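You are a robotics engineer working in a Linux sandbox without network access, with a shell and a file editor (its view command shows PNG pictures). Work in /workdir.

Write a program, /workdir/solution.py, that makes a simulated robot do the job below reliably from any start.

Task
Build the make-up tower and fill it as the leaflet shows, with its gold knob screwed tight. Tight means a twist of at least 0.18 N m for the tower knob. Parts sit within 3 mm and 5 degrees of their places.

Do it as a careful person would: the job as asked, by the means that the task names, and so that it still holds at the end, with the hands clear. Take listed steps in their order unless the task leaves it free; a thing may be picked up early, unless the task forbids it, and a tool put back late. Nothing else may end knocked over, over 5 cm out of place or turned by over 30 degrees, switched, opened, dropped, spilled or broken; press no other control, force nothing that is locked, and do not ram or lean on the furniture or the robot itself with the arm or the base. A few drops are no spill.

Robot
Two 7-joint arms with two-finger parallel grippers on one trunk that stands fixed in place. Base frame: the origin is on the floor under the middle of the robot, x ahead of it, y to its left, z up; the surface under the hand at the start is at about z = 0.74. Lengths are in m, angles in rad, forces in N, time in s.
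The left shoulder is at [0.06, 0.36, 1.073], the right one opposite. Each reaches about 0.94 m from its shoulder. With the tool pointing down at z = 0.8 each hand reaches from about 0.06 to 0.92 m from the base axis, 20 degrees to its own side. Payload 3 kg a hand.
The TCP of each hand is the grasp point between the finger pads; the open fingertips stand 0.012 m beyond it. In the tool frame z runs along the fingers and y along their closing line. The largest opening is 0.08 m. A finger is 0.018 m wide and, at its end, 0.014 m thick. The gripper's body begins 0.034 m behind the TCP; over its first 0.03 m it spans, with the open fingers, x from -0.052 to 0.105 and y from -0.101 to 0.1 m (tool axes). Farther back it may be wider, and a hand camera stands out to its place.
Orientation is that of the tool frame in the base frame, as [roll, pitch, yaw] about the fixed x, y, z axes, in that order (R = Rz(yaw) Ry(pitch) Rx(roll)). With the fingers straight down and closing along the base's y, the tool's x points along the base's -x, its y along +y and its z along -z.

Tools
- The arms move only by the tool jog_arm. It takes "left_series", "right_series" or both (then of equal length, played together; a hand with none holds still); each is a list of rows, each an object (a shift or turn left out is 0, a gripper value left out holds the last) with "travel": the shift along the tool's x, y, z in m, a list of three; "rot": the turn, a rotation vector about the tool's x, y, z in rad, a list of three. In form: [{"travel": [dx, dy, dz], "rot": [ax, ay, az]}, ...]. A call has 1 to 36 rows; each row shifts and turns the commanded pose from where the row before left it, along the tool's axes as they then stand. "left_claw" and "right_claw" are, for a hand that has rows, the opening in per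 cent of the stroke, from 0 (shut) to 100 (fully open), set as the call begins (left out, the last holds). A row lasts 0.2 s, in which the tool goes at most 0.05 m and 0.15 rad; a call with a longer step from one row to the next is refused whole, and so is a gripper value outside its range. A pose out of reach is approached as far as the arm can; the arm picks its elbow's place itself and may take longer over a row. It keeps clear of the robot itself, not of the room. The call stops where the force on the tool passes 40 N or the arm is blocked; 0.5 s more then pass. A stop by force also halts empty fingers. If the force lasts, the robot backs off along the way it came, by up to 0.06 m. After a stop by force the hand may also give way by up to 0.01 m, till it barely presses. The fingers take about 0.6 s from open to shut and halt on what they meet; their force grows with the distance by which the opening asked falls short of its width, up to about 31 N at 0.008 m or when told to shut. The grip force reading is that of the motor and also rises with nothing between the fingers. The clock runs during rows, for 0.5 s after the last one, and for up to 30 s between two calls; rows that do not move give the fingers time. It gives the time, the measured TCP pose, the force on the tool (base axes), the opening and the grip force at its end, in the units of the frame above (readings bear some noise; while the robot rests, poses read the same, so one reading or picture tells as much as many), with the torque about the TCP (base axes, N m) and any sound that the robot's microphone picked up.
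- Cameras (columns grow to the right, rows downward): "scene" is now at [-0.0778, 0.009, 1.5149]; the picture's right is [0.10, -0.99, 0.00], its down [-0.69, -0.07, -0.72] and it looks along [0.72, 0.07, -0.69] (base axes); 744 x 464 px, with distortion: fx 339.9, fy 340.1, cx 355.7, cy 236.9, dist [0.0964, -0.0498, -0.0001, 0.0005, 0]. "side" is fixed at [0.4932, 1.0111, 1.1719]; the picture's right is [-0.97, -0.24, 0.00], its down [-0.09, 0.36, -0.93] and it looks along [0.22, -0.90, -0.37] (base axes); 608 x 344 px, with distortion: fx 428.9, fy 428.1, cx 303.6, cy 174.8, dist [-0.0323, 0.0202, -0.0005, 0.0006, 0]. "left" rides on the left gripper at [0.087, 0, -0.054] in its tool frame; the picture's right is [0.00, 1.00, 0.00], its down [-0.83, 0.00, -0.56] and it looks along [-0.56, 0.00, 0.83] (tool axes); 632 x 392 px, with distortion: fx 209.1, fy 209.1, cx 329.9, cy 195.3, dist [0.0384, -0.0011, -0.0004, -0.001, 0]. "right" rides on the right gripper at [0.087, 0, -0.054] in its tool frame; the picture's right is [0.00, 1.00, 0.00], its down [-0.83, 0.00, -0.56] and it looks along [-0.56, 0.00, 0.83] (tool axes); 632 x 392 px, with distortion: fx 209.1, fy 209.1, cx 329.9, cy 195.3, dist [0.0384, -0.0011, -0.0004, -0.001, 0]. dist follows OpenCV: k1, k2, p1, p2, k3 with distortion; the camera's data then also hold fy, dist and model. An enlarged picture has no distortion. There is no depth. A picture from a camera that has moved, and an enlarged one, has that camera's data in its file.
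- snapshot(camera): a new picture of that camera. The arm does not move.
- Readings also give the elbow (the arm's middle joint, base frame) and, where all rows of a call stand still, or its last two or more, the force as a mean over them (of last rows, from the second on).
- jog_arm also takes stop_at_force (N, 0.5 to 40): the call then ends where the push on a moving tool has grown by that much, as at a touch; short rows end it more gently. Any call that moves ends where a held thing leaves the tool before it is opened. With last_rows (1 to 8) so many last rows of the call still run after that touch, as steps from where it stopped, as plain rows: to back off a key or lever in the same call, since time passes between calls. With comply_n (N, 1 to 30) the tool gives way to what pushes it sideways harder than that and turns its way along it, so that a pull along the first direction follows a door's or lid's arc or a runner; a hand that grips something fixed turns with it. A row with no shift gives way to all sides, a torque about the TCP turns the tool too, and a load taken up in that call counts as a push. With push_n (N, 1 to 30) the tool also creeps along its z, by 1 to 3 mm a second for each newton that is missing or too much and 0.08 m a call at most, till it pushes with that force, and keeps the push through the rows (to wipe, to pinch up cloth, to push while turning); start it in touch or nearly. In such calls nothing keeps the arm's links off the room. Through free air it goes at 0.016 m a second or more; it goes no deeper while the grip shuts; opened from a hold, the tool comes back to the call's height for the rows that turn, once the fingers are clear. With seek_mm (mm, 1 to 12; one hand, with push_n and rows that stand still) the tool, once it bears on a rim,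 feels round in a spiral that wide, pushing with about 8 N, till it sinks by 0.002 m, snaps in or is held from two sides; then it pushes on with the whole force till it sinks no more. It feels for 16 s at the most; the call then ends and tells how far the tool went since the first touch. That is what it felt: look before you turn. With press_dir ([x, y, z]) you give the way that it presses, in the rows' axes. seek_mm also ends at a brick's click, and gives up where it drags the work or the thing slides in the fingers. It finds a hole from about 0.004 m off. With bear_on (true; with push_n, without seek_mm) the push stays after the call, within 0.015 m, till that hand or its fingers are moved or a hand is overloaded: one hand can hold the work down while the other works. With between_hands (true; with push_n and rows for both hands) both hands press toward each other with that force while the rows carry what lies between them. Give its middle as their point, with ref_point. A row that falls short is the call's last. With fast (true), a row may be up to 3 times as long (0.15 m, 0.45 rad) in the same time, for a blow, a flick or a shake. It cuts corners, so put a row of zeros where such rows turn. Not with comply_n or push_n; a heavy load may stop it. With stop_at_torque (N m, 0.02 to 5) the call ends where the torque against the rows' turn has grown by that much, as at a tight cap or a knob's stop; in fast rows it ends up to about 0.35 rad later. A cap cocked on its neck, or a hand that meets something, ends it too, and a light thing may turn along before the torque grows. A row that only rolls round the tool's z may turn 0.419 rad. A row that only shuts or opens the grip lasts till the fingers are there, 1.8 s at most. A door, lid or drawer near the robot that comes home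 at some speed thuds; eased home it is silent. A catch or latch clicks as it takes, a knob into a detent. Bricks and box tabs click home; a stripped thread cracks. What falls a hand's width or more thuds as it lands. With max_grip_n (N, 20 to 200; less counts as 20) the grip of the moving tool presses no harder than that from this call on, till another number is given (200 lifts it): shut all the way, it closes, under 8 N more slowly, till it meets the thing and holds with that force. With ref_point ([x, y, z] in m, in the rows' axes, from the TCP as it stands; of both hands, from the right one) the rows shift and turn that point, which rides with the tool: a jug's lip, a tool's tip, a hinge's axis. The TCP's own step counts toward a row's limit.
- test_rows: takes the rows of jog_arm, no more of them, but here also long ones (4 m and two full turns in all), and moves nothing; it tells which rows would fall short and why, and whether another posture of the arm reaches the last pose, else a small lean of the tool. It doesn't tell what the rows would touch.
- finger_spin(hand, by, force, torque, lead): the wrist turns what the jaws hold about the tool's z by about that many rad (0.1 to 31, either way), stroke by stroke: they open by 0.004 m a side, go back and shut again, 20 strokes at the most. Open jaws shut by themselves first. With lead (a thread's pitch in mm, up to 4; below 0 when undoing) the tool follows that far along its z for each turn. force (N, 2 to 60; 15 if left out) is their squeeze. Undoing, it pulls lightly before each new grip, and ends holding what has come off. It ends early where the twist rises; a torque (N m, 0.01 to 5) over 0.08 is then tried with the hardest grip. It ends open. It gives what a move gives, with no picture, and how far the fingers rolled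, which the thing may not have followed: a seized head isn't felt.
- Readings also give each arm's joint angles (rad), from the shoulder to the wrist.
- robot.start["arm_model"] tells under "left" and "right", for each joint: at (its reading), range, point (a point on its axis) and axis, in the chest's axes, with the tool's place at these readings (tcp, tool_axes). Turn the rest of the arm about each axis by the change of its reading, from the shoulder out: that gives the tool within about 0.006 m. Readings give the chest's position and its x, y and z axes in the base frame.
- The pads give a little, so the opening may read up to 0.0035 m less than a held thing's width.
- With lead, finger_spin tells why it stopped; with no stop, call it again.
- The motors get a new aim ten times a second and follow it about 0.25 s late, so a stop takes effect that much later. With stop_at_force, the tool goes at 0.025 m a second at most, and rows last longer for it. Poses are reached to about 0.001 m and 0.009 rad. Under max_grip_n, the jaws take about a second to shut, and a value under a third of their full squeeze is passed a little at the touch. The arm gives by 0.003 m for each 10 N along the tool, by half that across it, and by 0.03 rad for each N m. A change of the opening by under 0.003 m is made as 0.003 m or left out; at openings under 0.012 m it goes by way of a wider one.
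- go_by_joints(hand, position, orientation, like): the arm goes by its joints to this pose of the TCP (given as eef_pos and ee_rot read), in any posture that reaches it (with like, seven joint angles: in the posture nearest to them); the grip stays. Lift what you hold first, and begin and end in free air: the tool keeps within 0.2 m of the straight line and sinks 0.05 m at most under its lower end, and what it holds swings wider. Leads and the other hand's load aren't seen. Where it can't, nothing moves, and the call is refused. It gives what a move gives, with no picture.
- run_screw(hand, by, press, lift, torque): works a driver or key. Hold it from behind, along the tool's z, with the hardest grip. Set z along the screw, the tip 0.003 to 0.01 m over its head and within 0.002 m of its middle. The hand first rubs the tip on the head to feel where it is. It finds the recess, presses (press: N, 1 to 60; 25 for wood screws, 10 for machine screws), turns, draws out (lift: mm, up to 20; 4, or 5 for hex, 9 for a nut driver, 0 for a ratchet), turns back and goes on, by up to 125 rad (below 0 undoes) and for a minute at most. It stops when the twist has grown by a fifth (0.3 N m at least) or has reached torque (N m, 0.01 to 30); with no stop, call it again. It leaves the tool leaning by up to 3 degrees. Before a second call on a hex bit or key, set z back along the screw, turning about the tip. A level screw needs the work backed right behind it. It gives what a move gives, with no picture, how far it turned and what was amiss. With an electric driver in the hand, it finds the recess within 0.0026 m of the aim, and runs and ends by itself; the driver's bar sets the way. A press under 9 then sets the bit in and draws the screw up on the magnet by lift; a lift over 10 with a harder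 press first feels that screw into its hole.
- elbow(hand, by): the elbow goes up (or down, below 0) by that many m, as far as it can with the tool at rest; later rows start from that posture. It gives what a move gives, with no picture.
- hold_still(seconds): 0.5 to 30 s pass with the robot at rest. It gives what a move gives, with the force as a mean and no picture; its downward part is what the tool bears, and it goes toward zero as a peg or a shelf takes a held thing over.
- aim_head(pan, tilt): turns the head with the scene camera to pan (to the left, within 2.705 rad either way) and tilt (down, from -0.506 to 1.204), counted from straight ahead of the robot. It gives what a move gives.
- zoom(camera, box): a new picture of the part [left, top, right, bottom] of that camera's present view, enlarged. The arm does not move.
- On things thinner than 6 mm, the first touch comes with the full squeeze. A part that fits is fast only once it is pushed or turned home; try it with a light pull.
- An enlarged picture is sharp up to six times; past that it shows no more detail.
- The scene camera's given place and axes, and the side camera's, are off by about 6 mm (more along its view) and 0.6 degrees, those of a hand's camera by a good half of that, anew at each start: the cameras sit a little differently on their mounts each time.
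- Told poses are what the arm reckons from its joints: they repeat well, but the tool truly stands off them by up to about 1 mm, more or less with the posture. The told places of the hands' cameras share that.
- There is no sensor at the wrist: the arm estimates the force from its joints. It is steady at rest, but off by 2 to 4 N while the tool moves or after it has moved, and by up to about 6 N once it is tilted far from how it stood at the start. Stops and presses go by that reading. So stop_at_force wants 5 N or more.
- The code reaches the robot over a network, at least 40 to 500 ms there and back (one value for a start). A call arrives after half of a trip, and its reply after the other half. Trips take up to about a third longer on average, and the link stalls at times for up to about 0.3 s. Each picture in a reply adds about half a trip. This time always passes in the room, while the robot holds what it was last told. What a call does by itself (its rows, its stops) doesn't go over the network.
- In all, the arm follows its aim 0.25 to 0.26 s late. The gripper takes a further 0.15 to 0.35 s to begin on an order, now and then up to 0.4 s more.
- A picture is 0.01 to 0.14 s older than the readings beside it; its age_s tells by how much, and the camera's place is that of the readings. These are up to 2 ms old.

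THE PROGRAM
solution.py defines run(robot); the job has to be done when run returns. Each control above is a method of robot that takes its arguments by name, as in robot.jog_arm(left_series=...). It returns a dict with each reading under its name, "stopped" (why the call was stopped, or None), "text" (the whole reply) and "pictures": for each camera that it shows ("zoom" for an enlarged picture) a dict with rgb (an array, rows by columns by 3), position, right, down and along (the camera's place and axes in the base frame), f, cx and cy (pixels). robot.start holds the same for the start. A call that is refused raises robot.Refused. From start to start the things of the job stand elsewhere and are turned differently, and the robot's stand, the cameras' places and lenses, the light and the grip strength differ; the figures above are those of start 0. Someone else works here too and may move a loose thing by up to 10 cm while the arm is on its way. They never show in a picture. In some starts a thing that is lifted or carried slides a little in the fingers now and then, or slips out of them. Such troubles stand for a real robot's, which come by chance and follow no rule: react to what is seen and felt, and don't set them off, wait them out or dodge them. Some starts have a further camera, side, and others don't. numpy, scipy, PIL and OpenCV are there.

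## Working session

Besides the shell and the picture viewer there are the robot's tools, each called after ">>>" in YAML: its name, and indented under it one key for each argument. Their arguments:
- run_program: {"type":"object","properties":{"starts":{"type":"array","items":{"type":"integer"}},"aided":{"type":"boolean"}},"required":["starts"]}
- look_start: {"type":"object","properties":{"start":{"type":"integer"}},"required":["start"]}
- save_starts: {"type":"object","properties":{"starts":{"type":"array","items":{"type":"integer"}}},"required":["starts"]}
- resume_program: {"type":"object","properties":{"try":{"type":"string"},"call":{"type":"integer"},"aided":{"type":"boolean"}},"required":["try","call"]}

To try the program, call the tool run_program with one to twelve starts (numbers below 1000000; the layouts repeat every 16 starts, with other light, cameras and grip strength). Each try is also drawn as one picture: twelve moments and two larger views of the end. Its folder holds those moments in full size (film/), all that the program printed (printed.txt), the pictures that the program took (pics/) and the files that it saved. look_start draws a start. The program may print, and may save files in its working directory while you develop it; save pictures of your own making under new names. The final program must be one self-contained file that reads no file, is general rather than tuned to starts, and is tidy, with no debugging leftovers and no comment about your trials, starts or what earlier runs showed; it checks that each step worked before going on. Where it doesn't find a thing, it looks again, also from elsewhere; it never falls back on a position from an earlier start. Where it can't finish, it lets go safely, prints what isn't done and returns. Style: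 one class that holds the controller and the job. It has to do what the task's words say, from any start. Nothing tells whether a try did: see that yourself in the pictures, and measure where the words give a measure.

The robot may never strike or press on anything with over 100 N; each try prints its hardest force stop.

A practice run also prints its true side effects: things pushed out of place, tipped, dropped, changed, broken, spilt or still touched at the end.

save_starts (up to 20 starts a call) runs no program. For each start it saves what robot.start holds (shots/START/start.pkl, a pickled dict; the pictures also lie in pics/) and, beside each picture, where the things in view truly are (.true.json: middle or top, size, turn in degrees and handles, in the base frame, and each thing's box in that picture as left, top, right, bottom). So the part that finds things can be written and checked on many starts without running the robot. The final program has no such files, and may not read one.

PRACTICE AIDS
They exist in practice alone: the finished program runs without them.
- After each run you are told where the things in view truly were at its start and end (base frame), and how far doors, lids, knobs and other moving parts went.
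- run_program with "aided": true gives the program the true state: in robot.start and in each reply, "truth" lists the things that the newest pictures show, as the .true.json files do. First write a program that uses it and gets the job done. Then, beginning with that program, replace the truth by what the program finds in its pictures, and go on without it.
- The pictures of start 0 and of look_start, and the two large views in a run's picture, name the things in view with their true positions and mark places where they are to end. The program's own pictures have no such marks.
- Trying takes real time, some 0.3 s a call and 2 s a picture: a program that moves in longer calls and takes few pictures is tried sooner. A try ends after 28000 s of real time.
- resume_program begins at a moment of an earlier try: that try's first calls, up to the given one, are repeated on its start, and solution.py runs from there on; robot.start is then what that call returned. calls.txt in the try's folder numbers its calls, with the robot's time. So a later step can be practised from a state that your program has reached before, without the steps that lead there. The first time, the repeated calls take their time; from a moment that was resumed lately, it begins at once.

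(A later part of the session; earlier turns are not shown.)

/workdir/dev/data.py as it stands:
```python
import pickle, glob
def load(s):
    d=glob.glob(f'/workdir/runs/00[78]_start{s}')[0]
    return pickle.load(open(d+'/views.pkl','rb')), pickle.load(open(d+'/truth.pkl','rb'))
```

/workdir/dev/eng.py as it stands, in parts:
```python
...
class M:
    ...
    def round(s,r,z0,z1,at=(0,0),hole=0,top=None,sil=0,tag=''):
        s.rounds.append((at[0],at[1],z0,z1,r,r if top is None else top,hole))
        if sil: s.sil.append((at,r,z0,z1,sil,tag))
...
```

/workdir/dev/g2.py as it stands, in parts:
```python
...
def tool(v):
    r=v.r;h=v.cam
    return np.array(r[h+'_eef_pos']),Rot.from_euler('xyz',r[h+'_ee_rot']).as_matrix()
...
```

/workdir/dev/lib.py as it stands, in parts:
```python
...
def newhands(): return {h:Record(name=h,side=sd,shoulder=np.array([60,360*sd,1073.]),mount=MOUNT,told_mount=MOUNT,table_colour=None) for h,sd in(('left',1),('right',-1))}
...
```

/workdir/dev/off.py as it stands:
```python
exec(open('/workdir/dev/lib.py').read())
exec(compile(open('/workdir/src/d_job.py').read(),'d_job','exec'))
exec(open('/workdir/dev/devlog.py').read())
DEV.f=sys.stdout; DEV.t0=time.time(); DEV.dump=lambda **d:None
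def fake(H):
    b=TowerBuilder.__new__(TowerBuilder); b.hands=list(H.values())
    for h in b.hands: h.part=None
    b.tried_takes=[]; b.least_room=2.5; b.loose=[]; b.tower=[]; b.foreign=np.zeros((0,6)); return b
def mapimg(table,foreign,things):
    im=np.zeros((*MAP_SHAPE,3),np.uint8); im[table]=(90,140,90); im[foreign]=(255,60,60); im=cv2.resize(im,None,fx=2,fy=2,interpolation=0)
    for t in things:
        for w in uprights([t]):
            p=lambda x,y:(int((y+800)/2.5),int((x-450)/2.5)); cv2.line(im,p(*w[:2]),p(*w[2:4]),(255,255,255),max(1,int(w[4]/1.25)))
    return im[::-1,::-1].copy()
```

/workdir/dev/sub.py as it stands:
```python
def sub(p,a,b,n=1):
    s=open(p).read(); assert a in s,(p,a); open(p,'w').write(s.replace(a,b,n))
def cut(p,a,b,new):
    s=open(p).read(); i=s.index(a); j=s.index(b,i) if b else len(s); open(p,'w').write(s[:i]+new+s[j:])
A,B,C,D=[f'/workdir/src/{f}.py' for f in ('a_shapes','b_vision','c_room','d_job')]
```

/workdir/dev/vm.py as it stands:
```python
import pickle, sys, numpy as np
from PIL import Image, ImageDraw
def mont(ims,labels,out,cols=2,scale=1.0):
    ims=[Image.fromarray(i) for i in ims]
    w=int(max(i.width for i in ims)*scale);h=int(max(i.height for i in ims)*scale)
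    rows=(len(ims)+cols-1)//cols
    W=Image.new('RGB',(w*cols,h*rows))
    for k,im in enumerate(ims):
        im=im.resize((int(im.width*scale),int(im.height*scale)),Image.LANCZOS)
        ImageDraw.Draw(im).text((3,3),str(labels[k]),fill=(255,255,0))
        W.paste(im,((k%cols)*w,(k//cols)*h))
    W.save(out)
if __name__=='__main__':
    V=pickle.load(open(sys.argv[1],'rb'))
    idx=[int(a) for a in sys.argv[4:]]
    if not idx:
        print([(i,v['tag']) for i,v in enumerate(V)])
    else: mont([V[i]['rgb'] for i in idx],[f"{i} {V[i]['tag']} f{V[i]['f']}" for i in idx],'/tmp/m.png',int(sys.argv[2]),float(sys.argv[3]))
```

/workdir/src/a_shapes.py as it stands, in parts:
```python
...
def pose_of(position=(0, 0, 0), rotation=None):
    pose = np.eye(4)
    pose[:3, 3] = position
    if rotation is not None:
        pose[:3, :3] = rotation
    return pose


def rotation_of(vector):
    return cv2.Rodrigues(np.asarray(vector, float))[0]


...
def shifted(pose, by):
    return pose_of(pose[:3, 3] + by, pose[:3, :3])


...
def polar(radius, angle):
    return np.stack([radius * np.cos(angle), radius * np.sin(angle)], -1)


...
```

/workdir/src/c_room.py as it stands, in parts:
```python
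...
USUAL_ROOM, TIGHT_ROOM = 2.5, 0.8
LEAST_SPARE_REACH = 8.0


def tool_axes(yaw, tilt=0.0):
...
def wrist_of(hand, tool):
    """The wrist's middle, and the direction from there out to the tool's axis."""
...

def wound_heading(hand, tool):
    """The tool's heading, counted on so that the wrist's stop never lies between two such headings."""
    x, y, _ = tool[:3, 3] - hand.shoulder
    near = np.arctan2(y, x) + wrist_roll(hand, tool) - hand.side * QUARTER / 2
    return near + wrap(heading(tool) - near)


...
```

```bash
cd /workdir && awk -F'[][ ]' '$2>=37 && $2<=62' runs/028_start55/log.txt | cut -c1-330; sed -n 44,58p runs/028_start55/calls.txt; awk -F'[][ ]' '$2>=37 && $2<=56' runs/028_start58/log.txt | cut -c1-330; cat dev/rl.py
```

```text
[37 64] calibrated right 0.94 [768.35 129.94 739.21] [1.79 0.63 0.75]
[38 72]   jog r 33 [ 580. -300. 1120.] err [-0.09 -0.14 -0.31] [1. 4. 2.] F [ 0.5 -0.2 -0.2] gap 80.10 {'claw': 100.0} 
[39 75]   jog l 6 [ 580.  300. 1120.] err [-0.1  -0.2   0.42] [1. 2. 4.] F [ 0.1  0.8 -1.3] gap 80.10 {'claw': 100.0} 
[44 77] survey bas84/93 (38/37) lar72/90 (47/49) sma68/86 (68/84) rac51/94 (51/93) 49/94|11/41|12/29 50/90|26/62|9/54 57/91|46/59|24/56 61/93|50/28|40/37 col73/96 (72/57) pot80/90 pot79/84 pot80/68 pot60/76 lip59/84 lip58/83 lip52/88 lip55/81 bot73/91 bot72/89 bot70/89 bot65/90 kno72/86 missing {}
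[44 77] work place [657.5  92.5 740. ] ['column']
[44 77 real 129] PICK column left [595. 109. 740.] -> [ 602. -138.  740.] h 49 None leans 0.00 0.00 tools 0.00 0.00 cost 0.00 tilt 0.00 yaws -1.19 -1.57
[45 100]   jog r 6 [ 440. -380. 1150.] err [-0.39 -0.04  0.49] [-1. -2.  0.] F [-0.8 -0.9  0.8] gap 80.10 {'claw': 100.0} 
[46 103]   jog l 11 [595. 109. 867.] err [-0.42 -0.33  1.1 ] [-3. -0.  0.] F [ 0.5  1.7 -1.4] gap 40.90 {'claw': 51.2} 
[48 104]   around pot [706. 305.] 0.00
[48 104]   around pot [575. 309.] 0.00
[48 104]   around lipstick [743. -47.] 0.00
[49 104]   refit column d [-0.36  0.15  0.39] [-1. -1.  4.] z 740.16 sup 1.00 106
[50 109]   jog l 9 [595. 109. 801.] err [ 0.07 -0.5   0.27] [-4. -1.  3.] F [ 0.9  1.2 -0.9] gap 40.90 {'orce': 9} 
[52 111]   refit column d [ 0.15 -0.01 -0.33] [ 0. -1. -8.] z 739.83 sup 0.92 86
[53 114]   jog l 1 [595. 109. 801.] err [ 0.07 -1.5   0.27] [-4. -1.  3.] F [ 1.2  1.5 -1. ] gap 31.90 {'ip_n': 200, 'claw': 0.0} 
[54 117]   jog l 14 [ 603. -139.  916.] err [-1.91 42.45  0.43] [ -0.  -0. -70.] F [ 0.5 -1.1 -1.8] gap 0.00 {} stopped in row 13 (left hand): the held thing left the tool; the commanded pose is now the measured one
[54 117] SETBACK the column has slipped out of the fingers
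[55 118]   jog l 1 [601. -96. 917.] err [-0.2 -0.2  0. ] [-1.  0. -3.] F [ 0.4 -0.6 -1.6] gap 40.90 {'claw': 51.2} 
[56 121]   jog l 7 [ 601.  -96. 1017.] err [ 0.3 -0.2 -0.4] [-0.  0. -3.] F [ 0.   1.7 -0.8] gap 40.90 {} 
[58 126]   jog l 14 [ 580.  300. 1120.] err [-0.4  -0.1  -0.78] [-4. -2. -2.] F [-0.2  0.7 -1.4] gap 79.80 {'claw': 100.0} 
[59 128]   jog r 6 [ 580. -300. 1120.] err [-0.29  0.06  0.29] [ 2.  2. -1.] F [-0.5 -0.7  0.5] gap 80.10 {'claw': 100.0} 
44 78.8 s zoom
45 99.9 s jog_arm
46 102.9 s jog_arm
47 104.3 s hold_still
48 104.7 s zoom
49 105.2 s zoom
50 109.2 s jog_arm
51 110.7 s hold_still
52 111.0 s zoom
53 113.5 s jog_arm
54 117.0 s jog_arm
55 118.5 s jog_arm
56 120.8 s jog_arm
57 122.1 s hold_still
58 126.0 s jog_arm
[37 62] calibrated right 0.94 [794.13 -91.94 739.17] [-1.61  1.81  0.44]
[38 69]   jog r 31 [ 580. -300. 1120.] err [ 0.12  0.17 -0.37] [1. 2. 0.] F [-1.1  2.7 -4. ] gap 80.00 {'claw': 100.0} 
[39 71]   jog l 6 [ 580.  300. 1120.] err [ 0.2  -0.7  -0.12] [2. 2. 2.] F [-1.  -0.3  0.9] gap 80.00 {'claw': 100.0} 
[44 72] survey bas82/93 (67/47) lar79/87 (77/78) sma63/87 (6/31) rac67/92 (71/71) 72/91|4/73|18/58 48/95|-44/44|-16/61 46/91|-12/46|-53/62 36/97|-25/39|-51/47 col74/97 (24/31) pot78/87 pot79/82 pot79/82 pot76/78 (71/81) lip60/82 lip56/83 lip60/79 lip44/78 bot70/90 bot69/91 bot67/92 bot42/84 kno66/81 missing {}
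[44 72] work place [657.5 -32.5 740. ] ['column', 'pot', 'bottle']
[44 72 real 126] PICK column right [ 634. -174.  740.] -> [ 648. -312.  740.] h 49 None leans 0.00 0.00 tools 0.00 0.00 cost 0.00 tilt 0.00 yaws 1.19 0.79
[45 96]   jog l 6 [ 440.  380. 1150.] err [-0.3  -0.4   0.58] [ 4. -3.  2.] F [ 1.3 -0.1  0.6] gap 80.00 {'claw': 100.0} 
[46 100]   jog r 11 [ 634. -174.  867.] err [-1.02  0.33 -0.3 ] [-2.  5. -3.] F [-3.5  1.9  1.5] gap 41.00 {'claw': 51.2} 
[48 101]   around pot [613.  61.] 0.00
[48 101]   around bottle [ 559. -326.] 0.00
[48 101]   around knob [ 622. -390.] 0.00
[49 101]   refit column d [ 0.99  0.31 -0.46] [ 1. -2. 16.] z 740.03 sup 0.97 110
[50 106]   jog r 9 [ 634. -173.  801.] err [ 0.09 -0.27 -0.3 ] [-5. -3. -3.] F [ 0.1  0.6 -0.4] gap 41.00 {'orce': 9} 
[52 107]   refit column d [0.44 0.16 0.02] [ -0.  -1. -25.] z 740.05 sup 0.95 87
[53 109]   jog r 1 [ 634. -173.  801.] err [ 0.09 -0.17 -0.1 ] [-3. -3. -3.] F [ 0.   0.5 -0.5] gap 32.00 {'ip_n': 200, 'claw': 0.0} 
[54 112]   jog r 12 [ 647. -313.  915.] err [ 0.38  0.45 -0.35] [ 2.  4. -1.] F [-1.4  2.5 -0.7] gap 21.60 {} 
[54 112] SETBACK the column has slipped out of the fingers
[55 113]   jog r 1 [ 647. -313.  915.] err [ 0.38  0.65 -0.35] [ 2.  4. -3.] F [-1.4  2.3 -0.1] gap 40.60 {'claw': 51.2} 
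[56 116]   jog r 7 [ 647. -313. 1015.] err [0.78 0.05 0.25] [ 4.  4. -3.] F [-2.8  2.5 -2.7] gap 40.60 {} 
exec(open('/workdir/dev/off.py').read())
import glob,json,os
from PIL import Image
class Run:
    def __init__(s,name):
        s.d=glob.glob(f'/workdir/runs/{name}')[0]; s.L=[]; f=open(s.d+'/fits.pkl','rb')
        while True:
            try: s.L.append(pickle.load(f))
            except Exception: break
        calls=[l.split() for l in open(s.d+'/calls.txt')]; z=[int(c[0]) for c in calls if c and c[0].isdigit() and 'zoom' in c]
        pics=sorted(glob.glob(s.d+'/pics/*_zoom.png'),key=lambda p:int(os.path.basename(p).split('_')[0])); s.pic=dict(zip(z,pics)); s.H=newhands()
    def view(s,d):
        h=s.H[d['hand']]; h.mount=d['mount']; h.table_colour=d['colour']; h.tool=d['tool']; h.gap=d['gap']; rgb=np.array(Image.open(s.pic[d['call']]).convert('RGB'))
        v=make_view(dict(rgb=rgb,f=d['focal'],cx=d['centre'][0]+.5,cy=d['centre'][1]+.5,call=d['call']),h); v.rgb=rgb; return v
    def at(s,call,tag=None): return [e for e in s.L if e['call']==call and tag in(None,e['tag'])][0]
    def show(s,e,i=-1,r=16):
        v=s.view(e['views'][i]); t=make_thing(e['kind'],e['pose']); im=v.rgb.copy()
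        P,T,sg=edge_samples(v,t.model,t.pose,[make_thing(*o) for o in e['others']])
        if len(P)>3:
            for u,h in zip(project(v,P)[0],edge_equations(v,P,T,sg,0.5)[3]): cv2.circle(im,tuple(np.round(u*16).astype(int)),r,(0,200,255) if h else (255,0,0),-1,cv2.LINE_AA,4)
        return im
```

View /workdir/runs/028_start55/film.png

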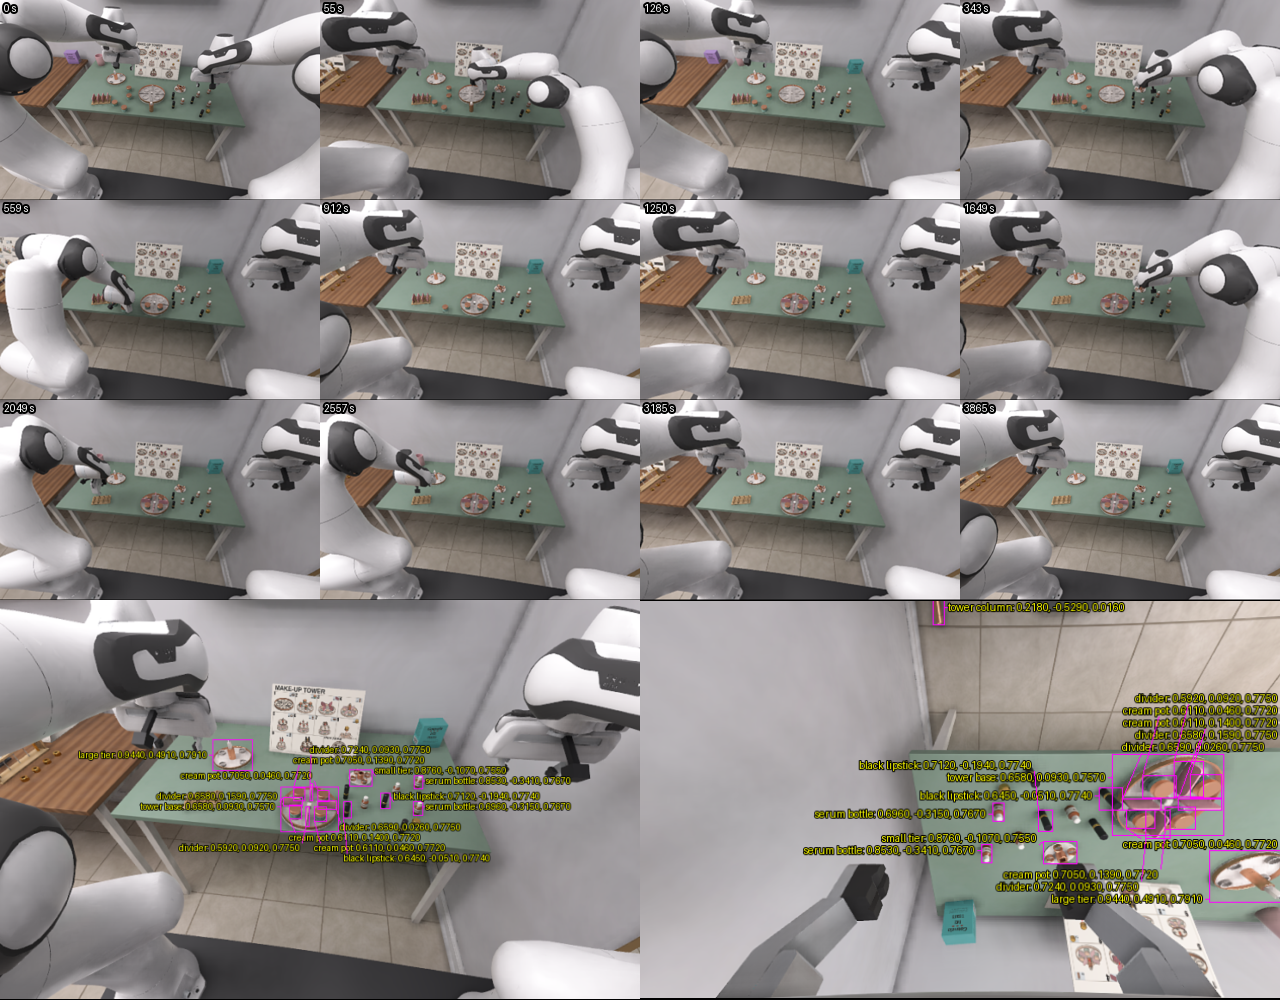

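```bash
cd /workdir && cat > dev/slips.py <<'EOF'
import glob,re,numpy as np,sys
for d in sorted(glob.glob('/workdir/runs/0[12]*')):
    try: L=open(d+'/log.txt').read().splitlines()
    except: continue
    pick=None
    for i,l in enumerate(L):
        if ' PICK ' in l: pick=i
        if 'SETBACK' in l and 'slipped' in l and pick is not None and not any('NOTE DROP' in x for x in L[pick:i]):
            m=re.search(r'PICK ([a-z ]+) (left|right) \[(.*?)\] -> \[(.*?)\]',L[pick])
            if not m: continue
            jogs=[x for x in L[pick:i] if ' jog ' in x]; k=[j for j,x in enumerate(jogs) if 'ip_n' in x]
            if not k: continue
            after=jogs[k[-1]+1:]; last=jogs[-1]
            g=re.search(r'jog \w (\d+) \[(.*?)\] err \[(.*?)\].*gap (\S+)',last); at=np.array(g[2].split(),float)+np.array(g[3].split(),float); row=re.search(r'row (\d+)',last)
            take=np.array(m[3].split(),float); put=np.array(m[4].split(),float); kind=m[1]
            end=None
            for x in L[i:]:
                if ' PICK ' in x and f'PICK {kind}' not in x: continue
                f=re.search(r'NOTE fallen '+kind+r' \[.*-> \[(.*?)\] axis \[(.*?)\] col (\S+) sup (\S+)',x)
                if f and float(f[3])>.3 and float(f[4])>.5: end=(np.array(f[1].split(),float).round(),round(float(f[2].split()[2]),1)); break
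                if f'PICK {kind}' in x: break
            print(d.split('/')[-1],kind[:5],'call',len(after),'row',row and row[1],'/',g[1],'gap',g[4],'take',take[:2],'hand',at.round(),'moved',round(np.linalg.norm((at-take)[:2])),'of',round(np.linalg.norm((put-take)[:2])),'end',end and f'{end[0]} z{end[1]} d{np.linalg.norm((end[0]-take)[:2]):.0f}')
EOF
python dev/slips.py
```

```text
016_start7 lipst call 1 row 6 / 14 gap 5.90 take [ 713. -193.] hand [ 711. -184.  885.] moved 9 of 256 end None
016_start7 lipst call 1 row 5 / 12 gap 6.50 take [ 642. -457.] hand [ 641. -457.  871.] moved 1 of 212 end None
016_start7 lipst call 2 row 6 / 10 gap 12.70 take [ 782. -297.] hand [ 622. -158.  836.] moved 212 of 212 end None
017_start33 pot call 1 row 12 / 12 gap 12.30 take [607. 177.] hand [621.  46. 885.] moved 131 of 144 end [592. 130. 761.] z0.0 d49
017_start33 bottl call 1 row 5 / 17 gap 0.00 take [ 705. -375.] hand [ 706. -375.  866.] moved 1 of 408 end [ 690. -357.  755.] z-0.0 d23
017_start38 divid call 1 row 8 / 18 gap 0.00 take [676. 470.] hand [668. 432. 892.] moved 38 of 445 end None
017_start38 knob call 1 row 10 / 19 gap 0.00 take [ 685. -304.] hand [ 677. -214.  869.] moved 91 of 340 end None
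017_start38 knob call 1 row 5 / 15 gap 0.00 take [ 678. -260.] hand [ 678. -260.  834.] moved 1 of 296 end None
017_start42 bottl call 1 row 7 / 19 gap 0.00 take [ 667. -188.] hand [ 662. -171.  885.] moved 18 of 210 end [ 686. -192.  754.] z-0.0 d19
017_start44 pot call 1 row 4 / 11 gap 18.40 take [631. 126.] hand [631. 127. 853.] moved 1 of 101 end None
020_start38 pot call 1 row 5 / 13 gap 17.00 take [586.  17.] hand [585.  18. 858.] moved 2 of 208 end None
020_start44 colum call 1 row 6 / 16 gap 0.00 take [ 746. -153.] hand [ 744. -154.  915.] moved 2 of 177 end [ 730. -158.  756.] z0.0 d17
020_start44 lipst call 1 row 5 / 20 gap 0.00 take [ 678. -507.] hand [ 678. -507.  876.] moved 0 of 517 end [ 672. -488.  750.] z-0.0 d20
023_start45 base call 1 row 7 / 21 gap 0.00 take [814.  67.] hand [809.  65. 891.] moved 5 of 160 end [814.  66. 740.] z1.0 d1
023_start45 divid call 1 row 7 / 19 gap 0.00 take [748. 494.] hand [745. 492. 890.] moved 4 of 488 end [758. 509. 760.] z-0.0 d18
023_start45 small call 1 row 6 / 14 gap 0.00 take [ 813. -199.] hand [ 808. -192.  854.] moved 8 of 279 end [ 809. -199.  740.] z1.0 d4
023_start45 knob call 1 row 4 / 18 gap 0.00 take [ 748. -422.] hand [ 747. -423.  823.] moved 1 of 462 end [ 747. -423.  759.] z-1.0 d1
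023_start50 pot call 1 row 14 / 14 gap 33.00 take [586. 160.] hand [626. -14. 887.] moved 179 of 179 end None
023_start50 bottl call 1 row 6 / 16 gap 4.10 take [ 726. -259.] hand [ 726. -247.  876.] moved 12 of 337 end [ 702. -254.  754.] z-0.0 d25
023_start50 small call 1 row 6 / 20 gap 0.00 take [ 902. -193.] hand [ 902. -192.  852.] moved 1 of 321 end [ 903. -193.  740.] z1.0 d1
024_start4 bottl call 1 row 4 / 9 gap 0.00 take [ 799. -356.] hand [ 800. -356.  857.] moved 1 of 474 end [ 800. -356.  740.] z1.0 d1
024_start4 lipst call 1 row 4 / 9 gap 6.30 take [ 792. -348.] hand [ 793. -349.  862.] moved 1 of 438 end [ 792. -347.  740.] z1.0 d1
024_start7 large call 1 row 15 / 19 gap 0.00 take [943. 495.] hand [758. 229. 935.] moved 324 of 490 end [792. 268. 740.] z1.0 d273
027_start14 bottl call 1 row 7 / 15 gap 0.90 take [ 736. -245.] hand [ 739. -229.  875.] moved 16 of 200 end [ 720. -240.  754.] z-0.0 d17
027_start14 bottl call 1 row 6 / 17 gap 0.00 take [ 683. -482.] hand [ 685. -473.  870.] moved 10 of 443 end [ 684. -483.  754.] z-0.0 d1
027_start14 bottl call 1 row 5 / 36 gap 7.80 take [ 683. -483.] hand [ 673. -455.  833.] moved 30 of 1 end [ 676. -467.  754.] z-0.0 d17
028_start52 pot call 1 row 9 / 23 gap 28.10 take [703. 623.] hand [693. 548. 887.] moved 76 of 653 end [699. 605. 740.] z1.0 d18
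028_start52 divid call 1 row 4 / 21 gap 0.00 take [637. 518.] hand [636. 518. 859.] moved 1 of 561 end None
028_start52 divid call 1 row 17 / 20 gap 0.00 take [638. 483.] hand [658.  58. 891.] moved 425 of 526 end [697.  -6. 794.] z-0.7 d493
028_start52 bottl call 1 row 11 / 25 gap 0.00 take [ 643. -378.] hand [ 636. -274.  884.] moved 105 of 448 end [ 668. -320.  754.] z-0.0 d63
028_start55 colum call 1 row 13 / 14 gap 0.00 take [595. 109.] hand [601. -97. 916.] moved 206 of 247 end None
028_start58 colum call 1 row None / 12 gap 21.60 take [ 634. -174.] hand [ 647. -313.  915.] moved 139 of 139 end [ 629. -307.  756.] z0.0 d133
028_start58 pot call 1 row 5 / 19 gap 17.30 take [612. 482.] hand [613. 482. 861.] moved 1 of 468 end [610. 466. 740.] z1.0 d16
028_start58 pot call 1 row 5 / 20 gap 22.70 take [814. 436.] hand [813. 436. 863.] moved 1 of 528 end [810. 430. 740.] z1.0 d7
028_start58 divid call 1 row 5 / 18 gap 0.00 take [677. 371.] hand [676. 371. 863.] moved 1 of 413 end None
028_start58 bottl call 1 row 7 / 13 gap 0.00 take [598. 151.] hand [599. 128. 880.] moved 23 of 230 end [623. 153. 754.] z-0.0 d25
028_start58 bottl call 1 row 5 / 14 gap 0.00 take [657. 158.] hand [657. 158. 860.] moved 0 of 242 end [676. 169. 755.] z-0.0 d22
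028_start58 lipst call 1 row 5 / 19 gap 0.00 take [ 751. -574.] hand [ 751. -573.  873.] moved 1 of 514 end None
```

```bash
cd /workdir && cat dev/off.py; cat dev/t32.py; cat dev/t36.py | head -30
```

```text
exec(open('/workdir/dev/lib.py').read())
exec(compile(open('/workdir/src/d_job.py').read(),'d_job','exec'))
exec(open('/workdir/dev/devlog.py').read())
DEV.f=sys.stdout; DEV.t0=time.time(); DEV.dump=lambda **d:None
def fake(H):
    b=TowerBuilder.__new__(TowerBuilder); b.hands=list(H.values())
    for h in b.hands: h.part=None
    b.tried_takes=[]; b.least_room=2.5; b.loose=[]; b.tower=[]; b.foreign=np.zeros((0,6)); return b
def mapimg(table,foreign,things):
    im=np.zeros((*MAP_SHAPE,3),np.uint8); im[table]=(90,140,90); im[foreign]=(255,60,60); im=cv2.resize(im,None,fx=2,fy=2,interpolation=0)
    for t in things:
        for w in uprights([t]):
            p=lambda x,y:(int((y+800)/2.5),int((x-450)/2.5)); cv2.line(im,p(*w[:2]),p(*w[2:4]),(255,255,255),max(1,int(w[4]/1.25)))
    return im[::-1,::-1].copy()
# candidate spots of find_fallen on recorded surveys:  run:call(of a fallen entry)
exec(open('/workdir/dev/rl.py').read())
import sys
for spec in sys.argv[1:]:
    name,cs=spec.split(':'); r=Run(name)
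    for c in map(int,cs.split(',')):
        e=r.at(c,'fallen'); S=[s for s in r.L if s['tag']=='survey' and s['call']<c][-1]; b=fake(r.H); b.loose=[make_thing(*o) for o in e['others']]
        b.table=[m for m in r.L if m['tag']=='map' and m['call']<c][-1]['table']; views=[r.view(d) for d in S['views']]; out=[]
        b.examine=lambda t: out.append(centre_of(t).round().astype(int).tolist()); t=time.time()
        b.find_fallen(e['kind'],views); print(name,c,e['kind'],len(views),'found',apply(e['pose'],MODELS[e['kind']].centre).round(),'spots',*out,'%.0fs'%(time.time()-t))
__name__='x'
exec(open('/workdir/dev/t10.py').read())
def why(b,th,goals,n=6):
    walls=b.walls(th); rows=[]
    if has_fallen(th): walls[walls[:,5]<centre_of(th)[2]+2,5]-=4.5
    for o in fallen_options(th,goals) if has_fallen(th) else standing_options(th,goals,True):
      for h in b.hands:
        for take in o.takes:
          tool=take@o.grip; pts=arm_points(h,tool,o.hold.points)
          if spare_reach(h,tool)>8 and abs(wrist_roll(h,tool))<2.6 and o.puts: rows.append((min(clearance(pts,walls),pts[:,2].min()-736.5),o,h,tool,pts))
    print(len(rows),'options')
    for c,o,h,tool,pts in sorted(rows,key=lambda r:-r[0])[:n]:
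        i=np.argmin([clearance(pts,w[None]) for w in walls])
        print('  ',round(c,1),round(o.cost,1),o.hold.height,o.hold.flat,h.name,'lean',round(lean(tool@np.diag([1,-1,-1,1])),2),walls[i].round().tolist(),pts[:,2].min().round(1))
if len(sys.argv)>1:
  for name in sys.argv[1:]:
    r,b=state(name); DEV.calls=0; print(name,[(t.kind,t.pose[:3,3].round(),round(heading(t.pose),2)) for t in b.loose if t.kind=='rack'])
    for th in b.loose_of('divider'):
        p=b.plan(th,b.free_spots(th),True); print(th.pose[:3,3].round(1),th.pose[:3,0].round(2),th.pose[:3,2].round(2),p.cost)
        if p.cost==np.inf: why(b,th,b.free_spots(th),4)
        else: DEV.plan(b,p)
```

```bash
cd /workdir && cp -r src bak/src_028 && cat > /tmp/p4.py <<'EOF'
import sys; sys.path.insert(0,'/workdir/dev')
from sub import *
sub(C,'''def wound_heading(hand, tool):''','''def wrist_bend(hand, tool):
    """The sine of the angle by which the tool is bent down from the forearm while the elbow is up.
    Below 0 the arm has to swing its elbow aside or to turn its wrist over."""
    x, y, z = wrist_of(hand, tool)[0] - hand.shoulder
    span = np.linalg.norm([x, y, z])
    slope = np.arcsin(-z / span) + np.arccos(min(1, (span ** 2 + FOREARM ** 2 - UPPER_ARM ** 2) / (2 * FOREARM * span))) + FOREARM_KINK
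    return -tool[:3, 2] @ [*polar(np.sin(slope), np.arctan2(y, x)), np.cos(slope)]


def wound_heading(hand, tool):''')
sub(C,'''LEAST_SPARE_REACH = 8.0
''','''LEAST_SPARE_REACH = 8.0
UPPER_ARM, FOREARM, FOREARM_KINK = 326.6, 392.8, 0.21
''')
EOF
python /tmp/p4.py && cat dev/lib.py && cat > dev/t38.py <<'EOF'
exec(open('/workdir/dev/rl.py').read())
import re
S=pickle.load(open(glob.glob('/workdir/shots/*/start.pkl')[0],'rb'))
def fk(side,q):
    m=S['arm_model'][side]; T=np.eye(4)
    for a,p,ax,qi in zip(m['at'],m['point'],m['axis'],q):
        p=1000*np.array(p); R=rotation_of(np.array(ax)/np.linalg.norm(ax)*(qi-a)); T=T@pose_of(p-R@p,R)
    return shifted(T@pose_of(1000*np.array(m['tcp']),np.array(m['tool_axes']).T),[0,0,1073])
if __name__=='__main__':
  H=newhands(); rows=[]
  for d in sorted(glob.glob('/workdir/runs/02[2-8]*')):
    for l in open(d+'/log.txt'):
        m=re.match(r'\[(\d+) \d+\]\s+elbow after (\w) \[(.*?)\] \[(.*?)\]',l)
        if m:
            side={'l':'left','r':'right'}[m[2]]; q=np.array(m[4].split(),float); T=fk(side,q); rows.append((wrist_bend(H[side],T),np.sin(q[5])*np.cos(q[4]),d[14:],m[1],q,T[:3,3].round()))
  a=np.array([r[:2] for r in rows]); print(len(a),np.percentile(a[:,0]-a[:,1],[1,10,50,90,99]))
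  for r in sorted(rows,key=lambda r:r[0])[:32]: print('%.2f %.2f'%r[:2],*r[2:])
EOF
python dev/t38.py
```

```text
import sys, pickle, time
sys.path.insert(0,'/workdir/dev')
for f in ('a_shapes','b_vision','c_room'): exec(compile(open(f'/workdir/src/{f}.py').read(),f,'exec'))
from data import load
from vm import mont
np.set_printoptions(suppress=True,linewidth=170,precision=3)
KIND={'tower base':'base','cream pot':'pot','divider':'divider','tower column':'column','large tier':'large tier','small tier':'small tier','serum bottle':'bottle','black lipstick':'lipstick'}
MOUNT=pose_of((86.4,0,-52.6),np.array([[0,1,0],[-0.8268,0,-0.5625],[-0.5625,0,0.8268]]).T)
def newhands(): return {h:Record(name=h,side=sd,shoulder=np.array([60,360*sd,1073.]),mount=MOUNT,told_mount=MOUNT,table_colour=None) for h,sd in(('left',1),('right',-1))}
def toolpose(r,h): return pose_of(np.array(r[h+'_eef_pos'])*1000,Rotation.from_euler('xyz',r[h+'_ee_rot']).as_matrix())
def mk(d,H):
    h=d['cam']; H[h].tool=toolpose(d['r'],h); H[h].gap=d['r'][h+'_finger_gap']*1000; v=make_view(d,H[h]); v.rgb=d['rgb']; v.tag=d['tag']; return v
def truth_things(T):
    out=[]
    for t in T:
        k=KIND[t['name']]; c=np.array(t['centre'])*1000
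        out.append(Record(kind=k,model=MODELS[k],pose=pose_of([c[0],c[1],748 if k=='divider' else 740],about_z(np.radians(t['yaw'])))))
    return out
def overlay(v,things,fingers=False,r=14):
    im=np.clip(v.image,0,255).astype(np.uint8).copy() if not hasattr(v,'rgb') else v.rgb.copy()
    S=[edge_samples(v,t.model,t.pose,[o for o in things if o is not t]) for t in things]
    if fingers: S.append(finger_edges(v))
    for P,T,s in S:
        if len(P)<4: continue
        hit=edge_equations(v,P,T,s,0.5)[3]
        for u,h in zip(project(v,P)[0],hit): cv2.circle(im,tuple(np.round(u*16).astype(int)),r,(0,200,255) if h else (255,0,0),-1,cv2.LINE_AA,4)
    return im
def setup(s,tags=('survey',)):
    V,T=load(s); H=newhands(); M=pickle.load(open('/workdir/dev/mounts.pkl','rb'))[s]; views=[]
    for h in H:
        H[h].mount=M[h][0]; vs=[mk(d,H) for d in V if d['cam']==h]
        for v in vs: v.tool=shifted(v.tool,-M[h][1])
        H[h].table_colour=table_colour([v for v in vs if v.tag=='survey']); views+=[v for v in vs if v.tag in tags]
    return H,views,truth_things(T)
def all_rows(view,shape,pose):
    eye=apply(inverse(pose),camera_of(view)[:3,3]); rows=[shape.edges]
    for solid in shape.solids:
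        if solid.outline:
            toward=eye[:2]-solid.at; spread=np.arccos(min(1,solid.radius/max(np.hypot(*toward),1e-6)))
            for side in(-spread,spread):
                x,y=solid.at+polar(solid.radius,np.arctan2(toward[1],toward[0])+side); rows.append(line((x,y,solid.z0),(x,y,solid.z1),count=8))
    for *centre, radius in shape.shoulders:
        rows += [line((x, -1.5, z), (x, 1.5, z)) for x, z in grazing_points(np.array(centre), radius, eye[::2])]
    return np.vstack(rows)
_circle=circle
def fitdims(build,dims,obs,sig=1.0,free=(3,3,.2,.001,.001,.05),reaches=(2,1.5,1.2,1,.7,.7,.5,.5),fixed=(),kin=0.15,quiet=False):
    """obs: list of [pose,views,others]"""
    global circle
    def circle(radius,z,at=(0,0),sign=0):
        a=cell_centres(0,TURN,TURN/48); one=np.ones((48,1)); return np.hstack([polar(radius,a)+at,z*one,polar(1,a+QUARTER),0*one,sign*one])
    names=list(dims); nd=len(names); nv=sum(len(o[1]) for o in obs)
    x0=np.r_[list(dims.values()),np.zeros(6*len(obs)+3*nv)]; x=x0.copy(); S=1/np.r_[[1e-4 if n in fixed else sig for n in names],np.tile(free,len(obs)),np.full(3*nv,kin)]**2
    for reach in reaches:
        mk_=lambda y:build(Record(**dict(zip(names,y)))); m=mk_(x[:nd]); ms=[mk_(x[:nd]+0.01*np.eye(nd)[k]) for k in range(nd)]
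        A=np.diag(S); b=-S*(x-x0); j=nd+6*len(obs); hits=[]; out=[]
        for i,(p0,views,others) in enumerate(obs):
            for v in views:
                p=shifted(twisted(p0,x[nd+6*i:nd+6*i+6]),x[j:j+3]); rows=all_rows(v,m,p); P=apply(p,rows[:,:3]); ok=visible(v,P,[(m.solids,p),*in_front(v,m,p,others)])
                if ok.sum()>3:
                    g,off,w,hit=edge_equations(v,P[ok],rows[ok,3:6]@p[:3,:3].T,rows[ok,6],reach); J=np.zeros((ok.sum(),len(x)))
                    for k in range(nd): J[:,k]=(g*(apply(p,all_rows(v,ms[k],p)[ok,:3])-P[ok])).sum(1)/0.01
                    J[:,nd+6*i:nd+6*i+6]=twist_rows(g,P[ok],p); J[:,j:j+3]=g; A+=J.T@(J*w[:,None]); b+=J.T@(w*off); hits+=list(hit); out.append((v,Record(model=m,pose=p)))
                j+=3
        x=x+np.linalg.solve(A,b)
    sd=np.sqrt(np.diag(np.linalg.inv(A))); circle=_circle
    if not quiet: print(' '.join(f'{n}={a:.2f}({e:.2f})' for n,a,e in zip(names,x,sd)),'support',np.mean(hits).round(2),'dz',x[nd+2:nd+6*len(obs):6].round(2)[:8])
    return dict(zip(names,x)),out
611 [-0.167 -0.009  0.006  0.018  0.036]
-0.57 -0.46 028_start52 644 [ 2.69 -0.48 -2.75  2.24 -2.2   0.91 -0.54] [ 650. -470.  852.]
-0.57 -0.31 028_start52 622 [ 0.81  0.99 -0.69  2.22  0.97 -0.57 -2.84] [ 653. -465.  852.]
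-0.57 -0.50 028_start52 655 [ 2.49 -0.54 -2.56  2.24 -2.23  0.95 -0.58] [ 649. -471.  845.]
-0.51 -0.39 023_start50 615 [ 0.88  0.81 -0.48  2.22  0.7  -0.53 -2.95] [ 667. -243.  831.]
-0.47 -0.43 026_start0 221 [ 0.3   0.86 -0.41  1.9   0.35 -0.47 -2.96] [ 790. -467.  876.]
-0.45 -0.41 026_start0 210 [ 0.42  0.85 -0.58  1.94  0.15 -0.43 -2.7 ] [ 791. -459.  895.]
-0.44 -0.25 024_start8 588 [ 0.34  0.84 -0.37  2.04  1.03 -0.5  -3.27] [ 681. -531.  834.]
-0.38 -0.12 024_start7 514 [ 1.07  0.81 -0.39  2.13  1.35 -0.56 -3.36] [ 607. -168.  835.]
-0.35 -0.32 024_start6 934 [-0.53  0.72  0.58  2.17 -0.11 -0.33 -0.49] [ 721. -307.  858.]
-0.33 -0.30 024_start6 923 [-0.56  0.69  0.61  2.19 -0.09 -0.31 -0.49] [ 718. -309.  869.]
-0.29 -0.04 022_start2 622 [ 0.22  0.78 -0.37  1.62 -1.66  0.47 -0.84] [817. 462. 885.]
-0.21 -0.04 024_start7 536 [ 0.16  0.59 -0.17  1.93  1.71  0.31 -1.94] [ 725. -390.  849.]
-0.19 -0.06 024_start7 525 [ 0.39  0.58 -0.43  1.96  1.73  0.42 -1.87] [ 726. -388.  870.]
-0.17 0.02 027_start14 634 [-0.56  0.53  0.54  2.07  1.38  0.08 -1.92] [ 691. -430.  870.]
-0.16 0.04 024_start6 703 [ 0.4   0.62 -0.43  1.99 -1.46  0.36 -0.89] [ 704. -383.  833.]
-0.16 0.00 024_start8 610 [-0.13  0.68 -0.11  1.8   1.55  0.18 -1.68] [ 730. -574.  848.]
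-0.15 -0.02 024_start8 599 [ 0.08  0.7  -0.37  1.81  1.63  0.3  -1.65] [ 728. -579.  854.]
-0.12 0.04 024_start7 308 [-0.45  0.55  0.45  1.92  1.25  0.14 -1.74] [ 754. -421.  914.]
-0.11 0.01 025_start13 424 [-0.53  0.41  0.58  2.23  1.13  0.02 -1.56] [662. 390. 891.]
-0.09 0.06 024_start6 913 [ 0.43  0.67 -0.22  1.84 -1.42  0.44 -1.01] [ 737. -225.  838.]
-0.08 0.08 024_start4 269 [ 1.03  0.6  -0.52  1.86 -1.17  0.21 -1.36] [657.  34. 921.]
-0.07 0.02 023_start50 637 [ 0.1   0.72 -0.24  1.74  1.52  0.43 -1.78] [ 776. -448.  847.]
-0.05 -0.01 023_start50 626 [ 0.26  0.74 -0.43  1.75  1.59  0.52 -1.77] [ 776. -445.  853.]
0.01 0.12 026_start15 303 [ 0.12  0.54  0.16  1.92  1.12  0.27 -1.59] [731. 196. 893.]
0.08 0.14 027_start14 734 [ 0.15  0.46 -0.29  2.2   1.14  0.33 -1.52] [ 631. -469.  835.]
0.09 0.24 027_start14 624 [ 0.46  0.59 -0.43  2.05 -1.19  0.7  -0.77] [ 663. -421.  839.]
0.11 0.16 027_start14 723 [ 0.18  0.43 -0.34  2.21  1.11  0.36 -1.52] [ 630. -475.  850.]
0.15 0.16 027_start14 381 [-0.24  0.25  0.4   2.4  -0.49  0.18 -2.72] [606. 238. 900.]
0.15 0.16 027_start14 526 [-0.13  0.24  0.3   2.4  -0.38  0.17 -2.81] [609. 239. 902.]
0.15 0.17 027_start14 606 [-0.4   0.28  0.55  2.38 -0.61  0.21 -2.63] [607. 237. 900.]
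0.16 0.17 024_start6 621 [ 1.03  0.49 -0.47  1.96 -0.04  0.17  0.43] [658.  32. 969.]
0.16 0.18 022_start2 1469 [-0.27  0.3   0.54  2.35 -0.62  0.22 -2.63] [597. 171. 900.]
```

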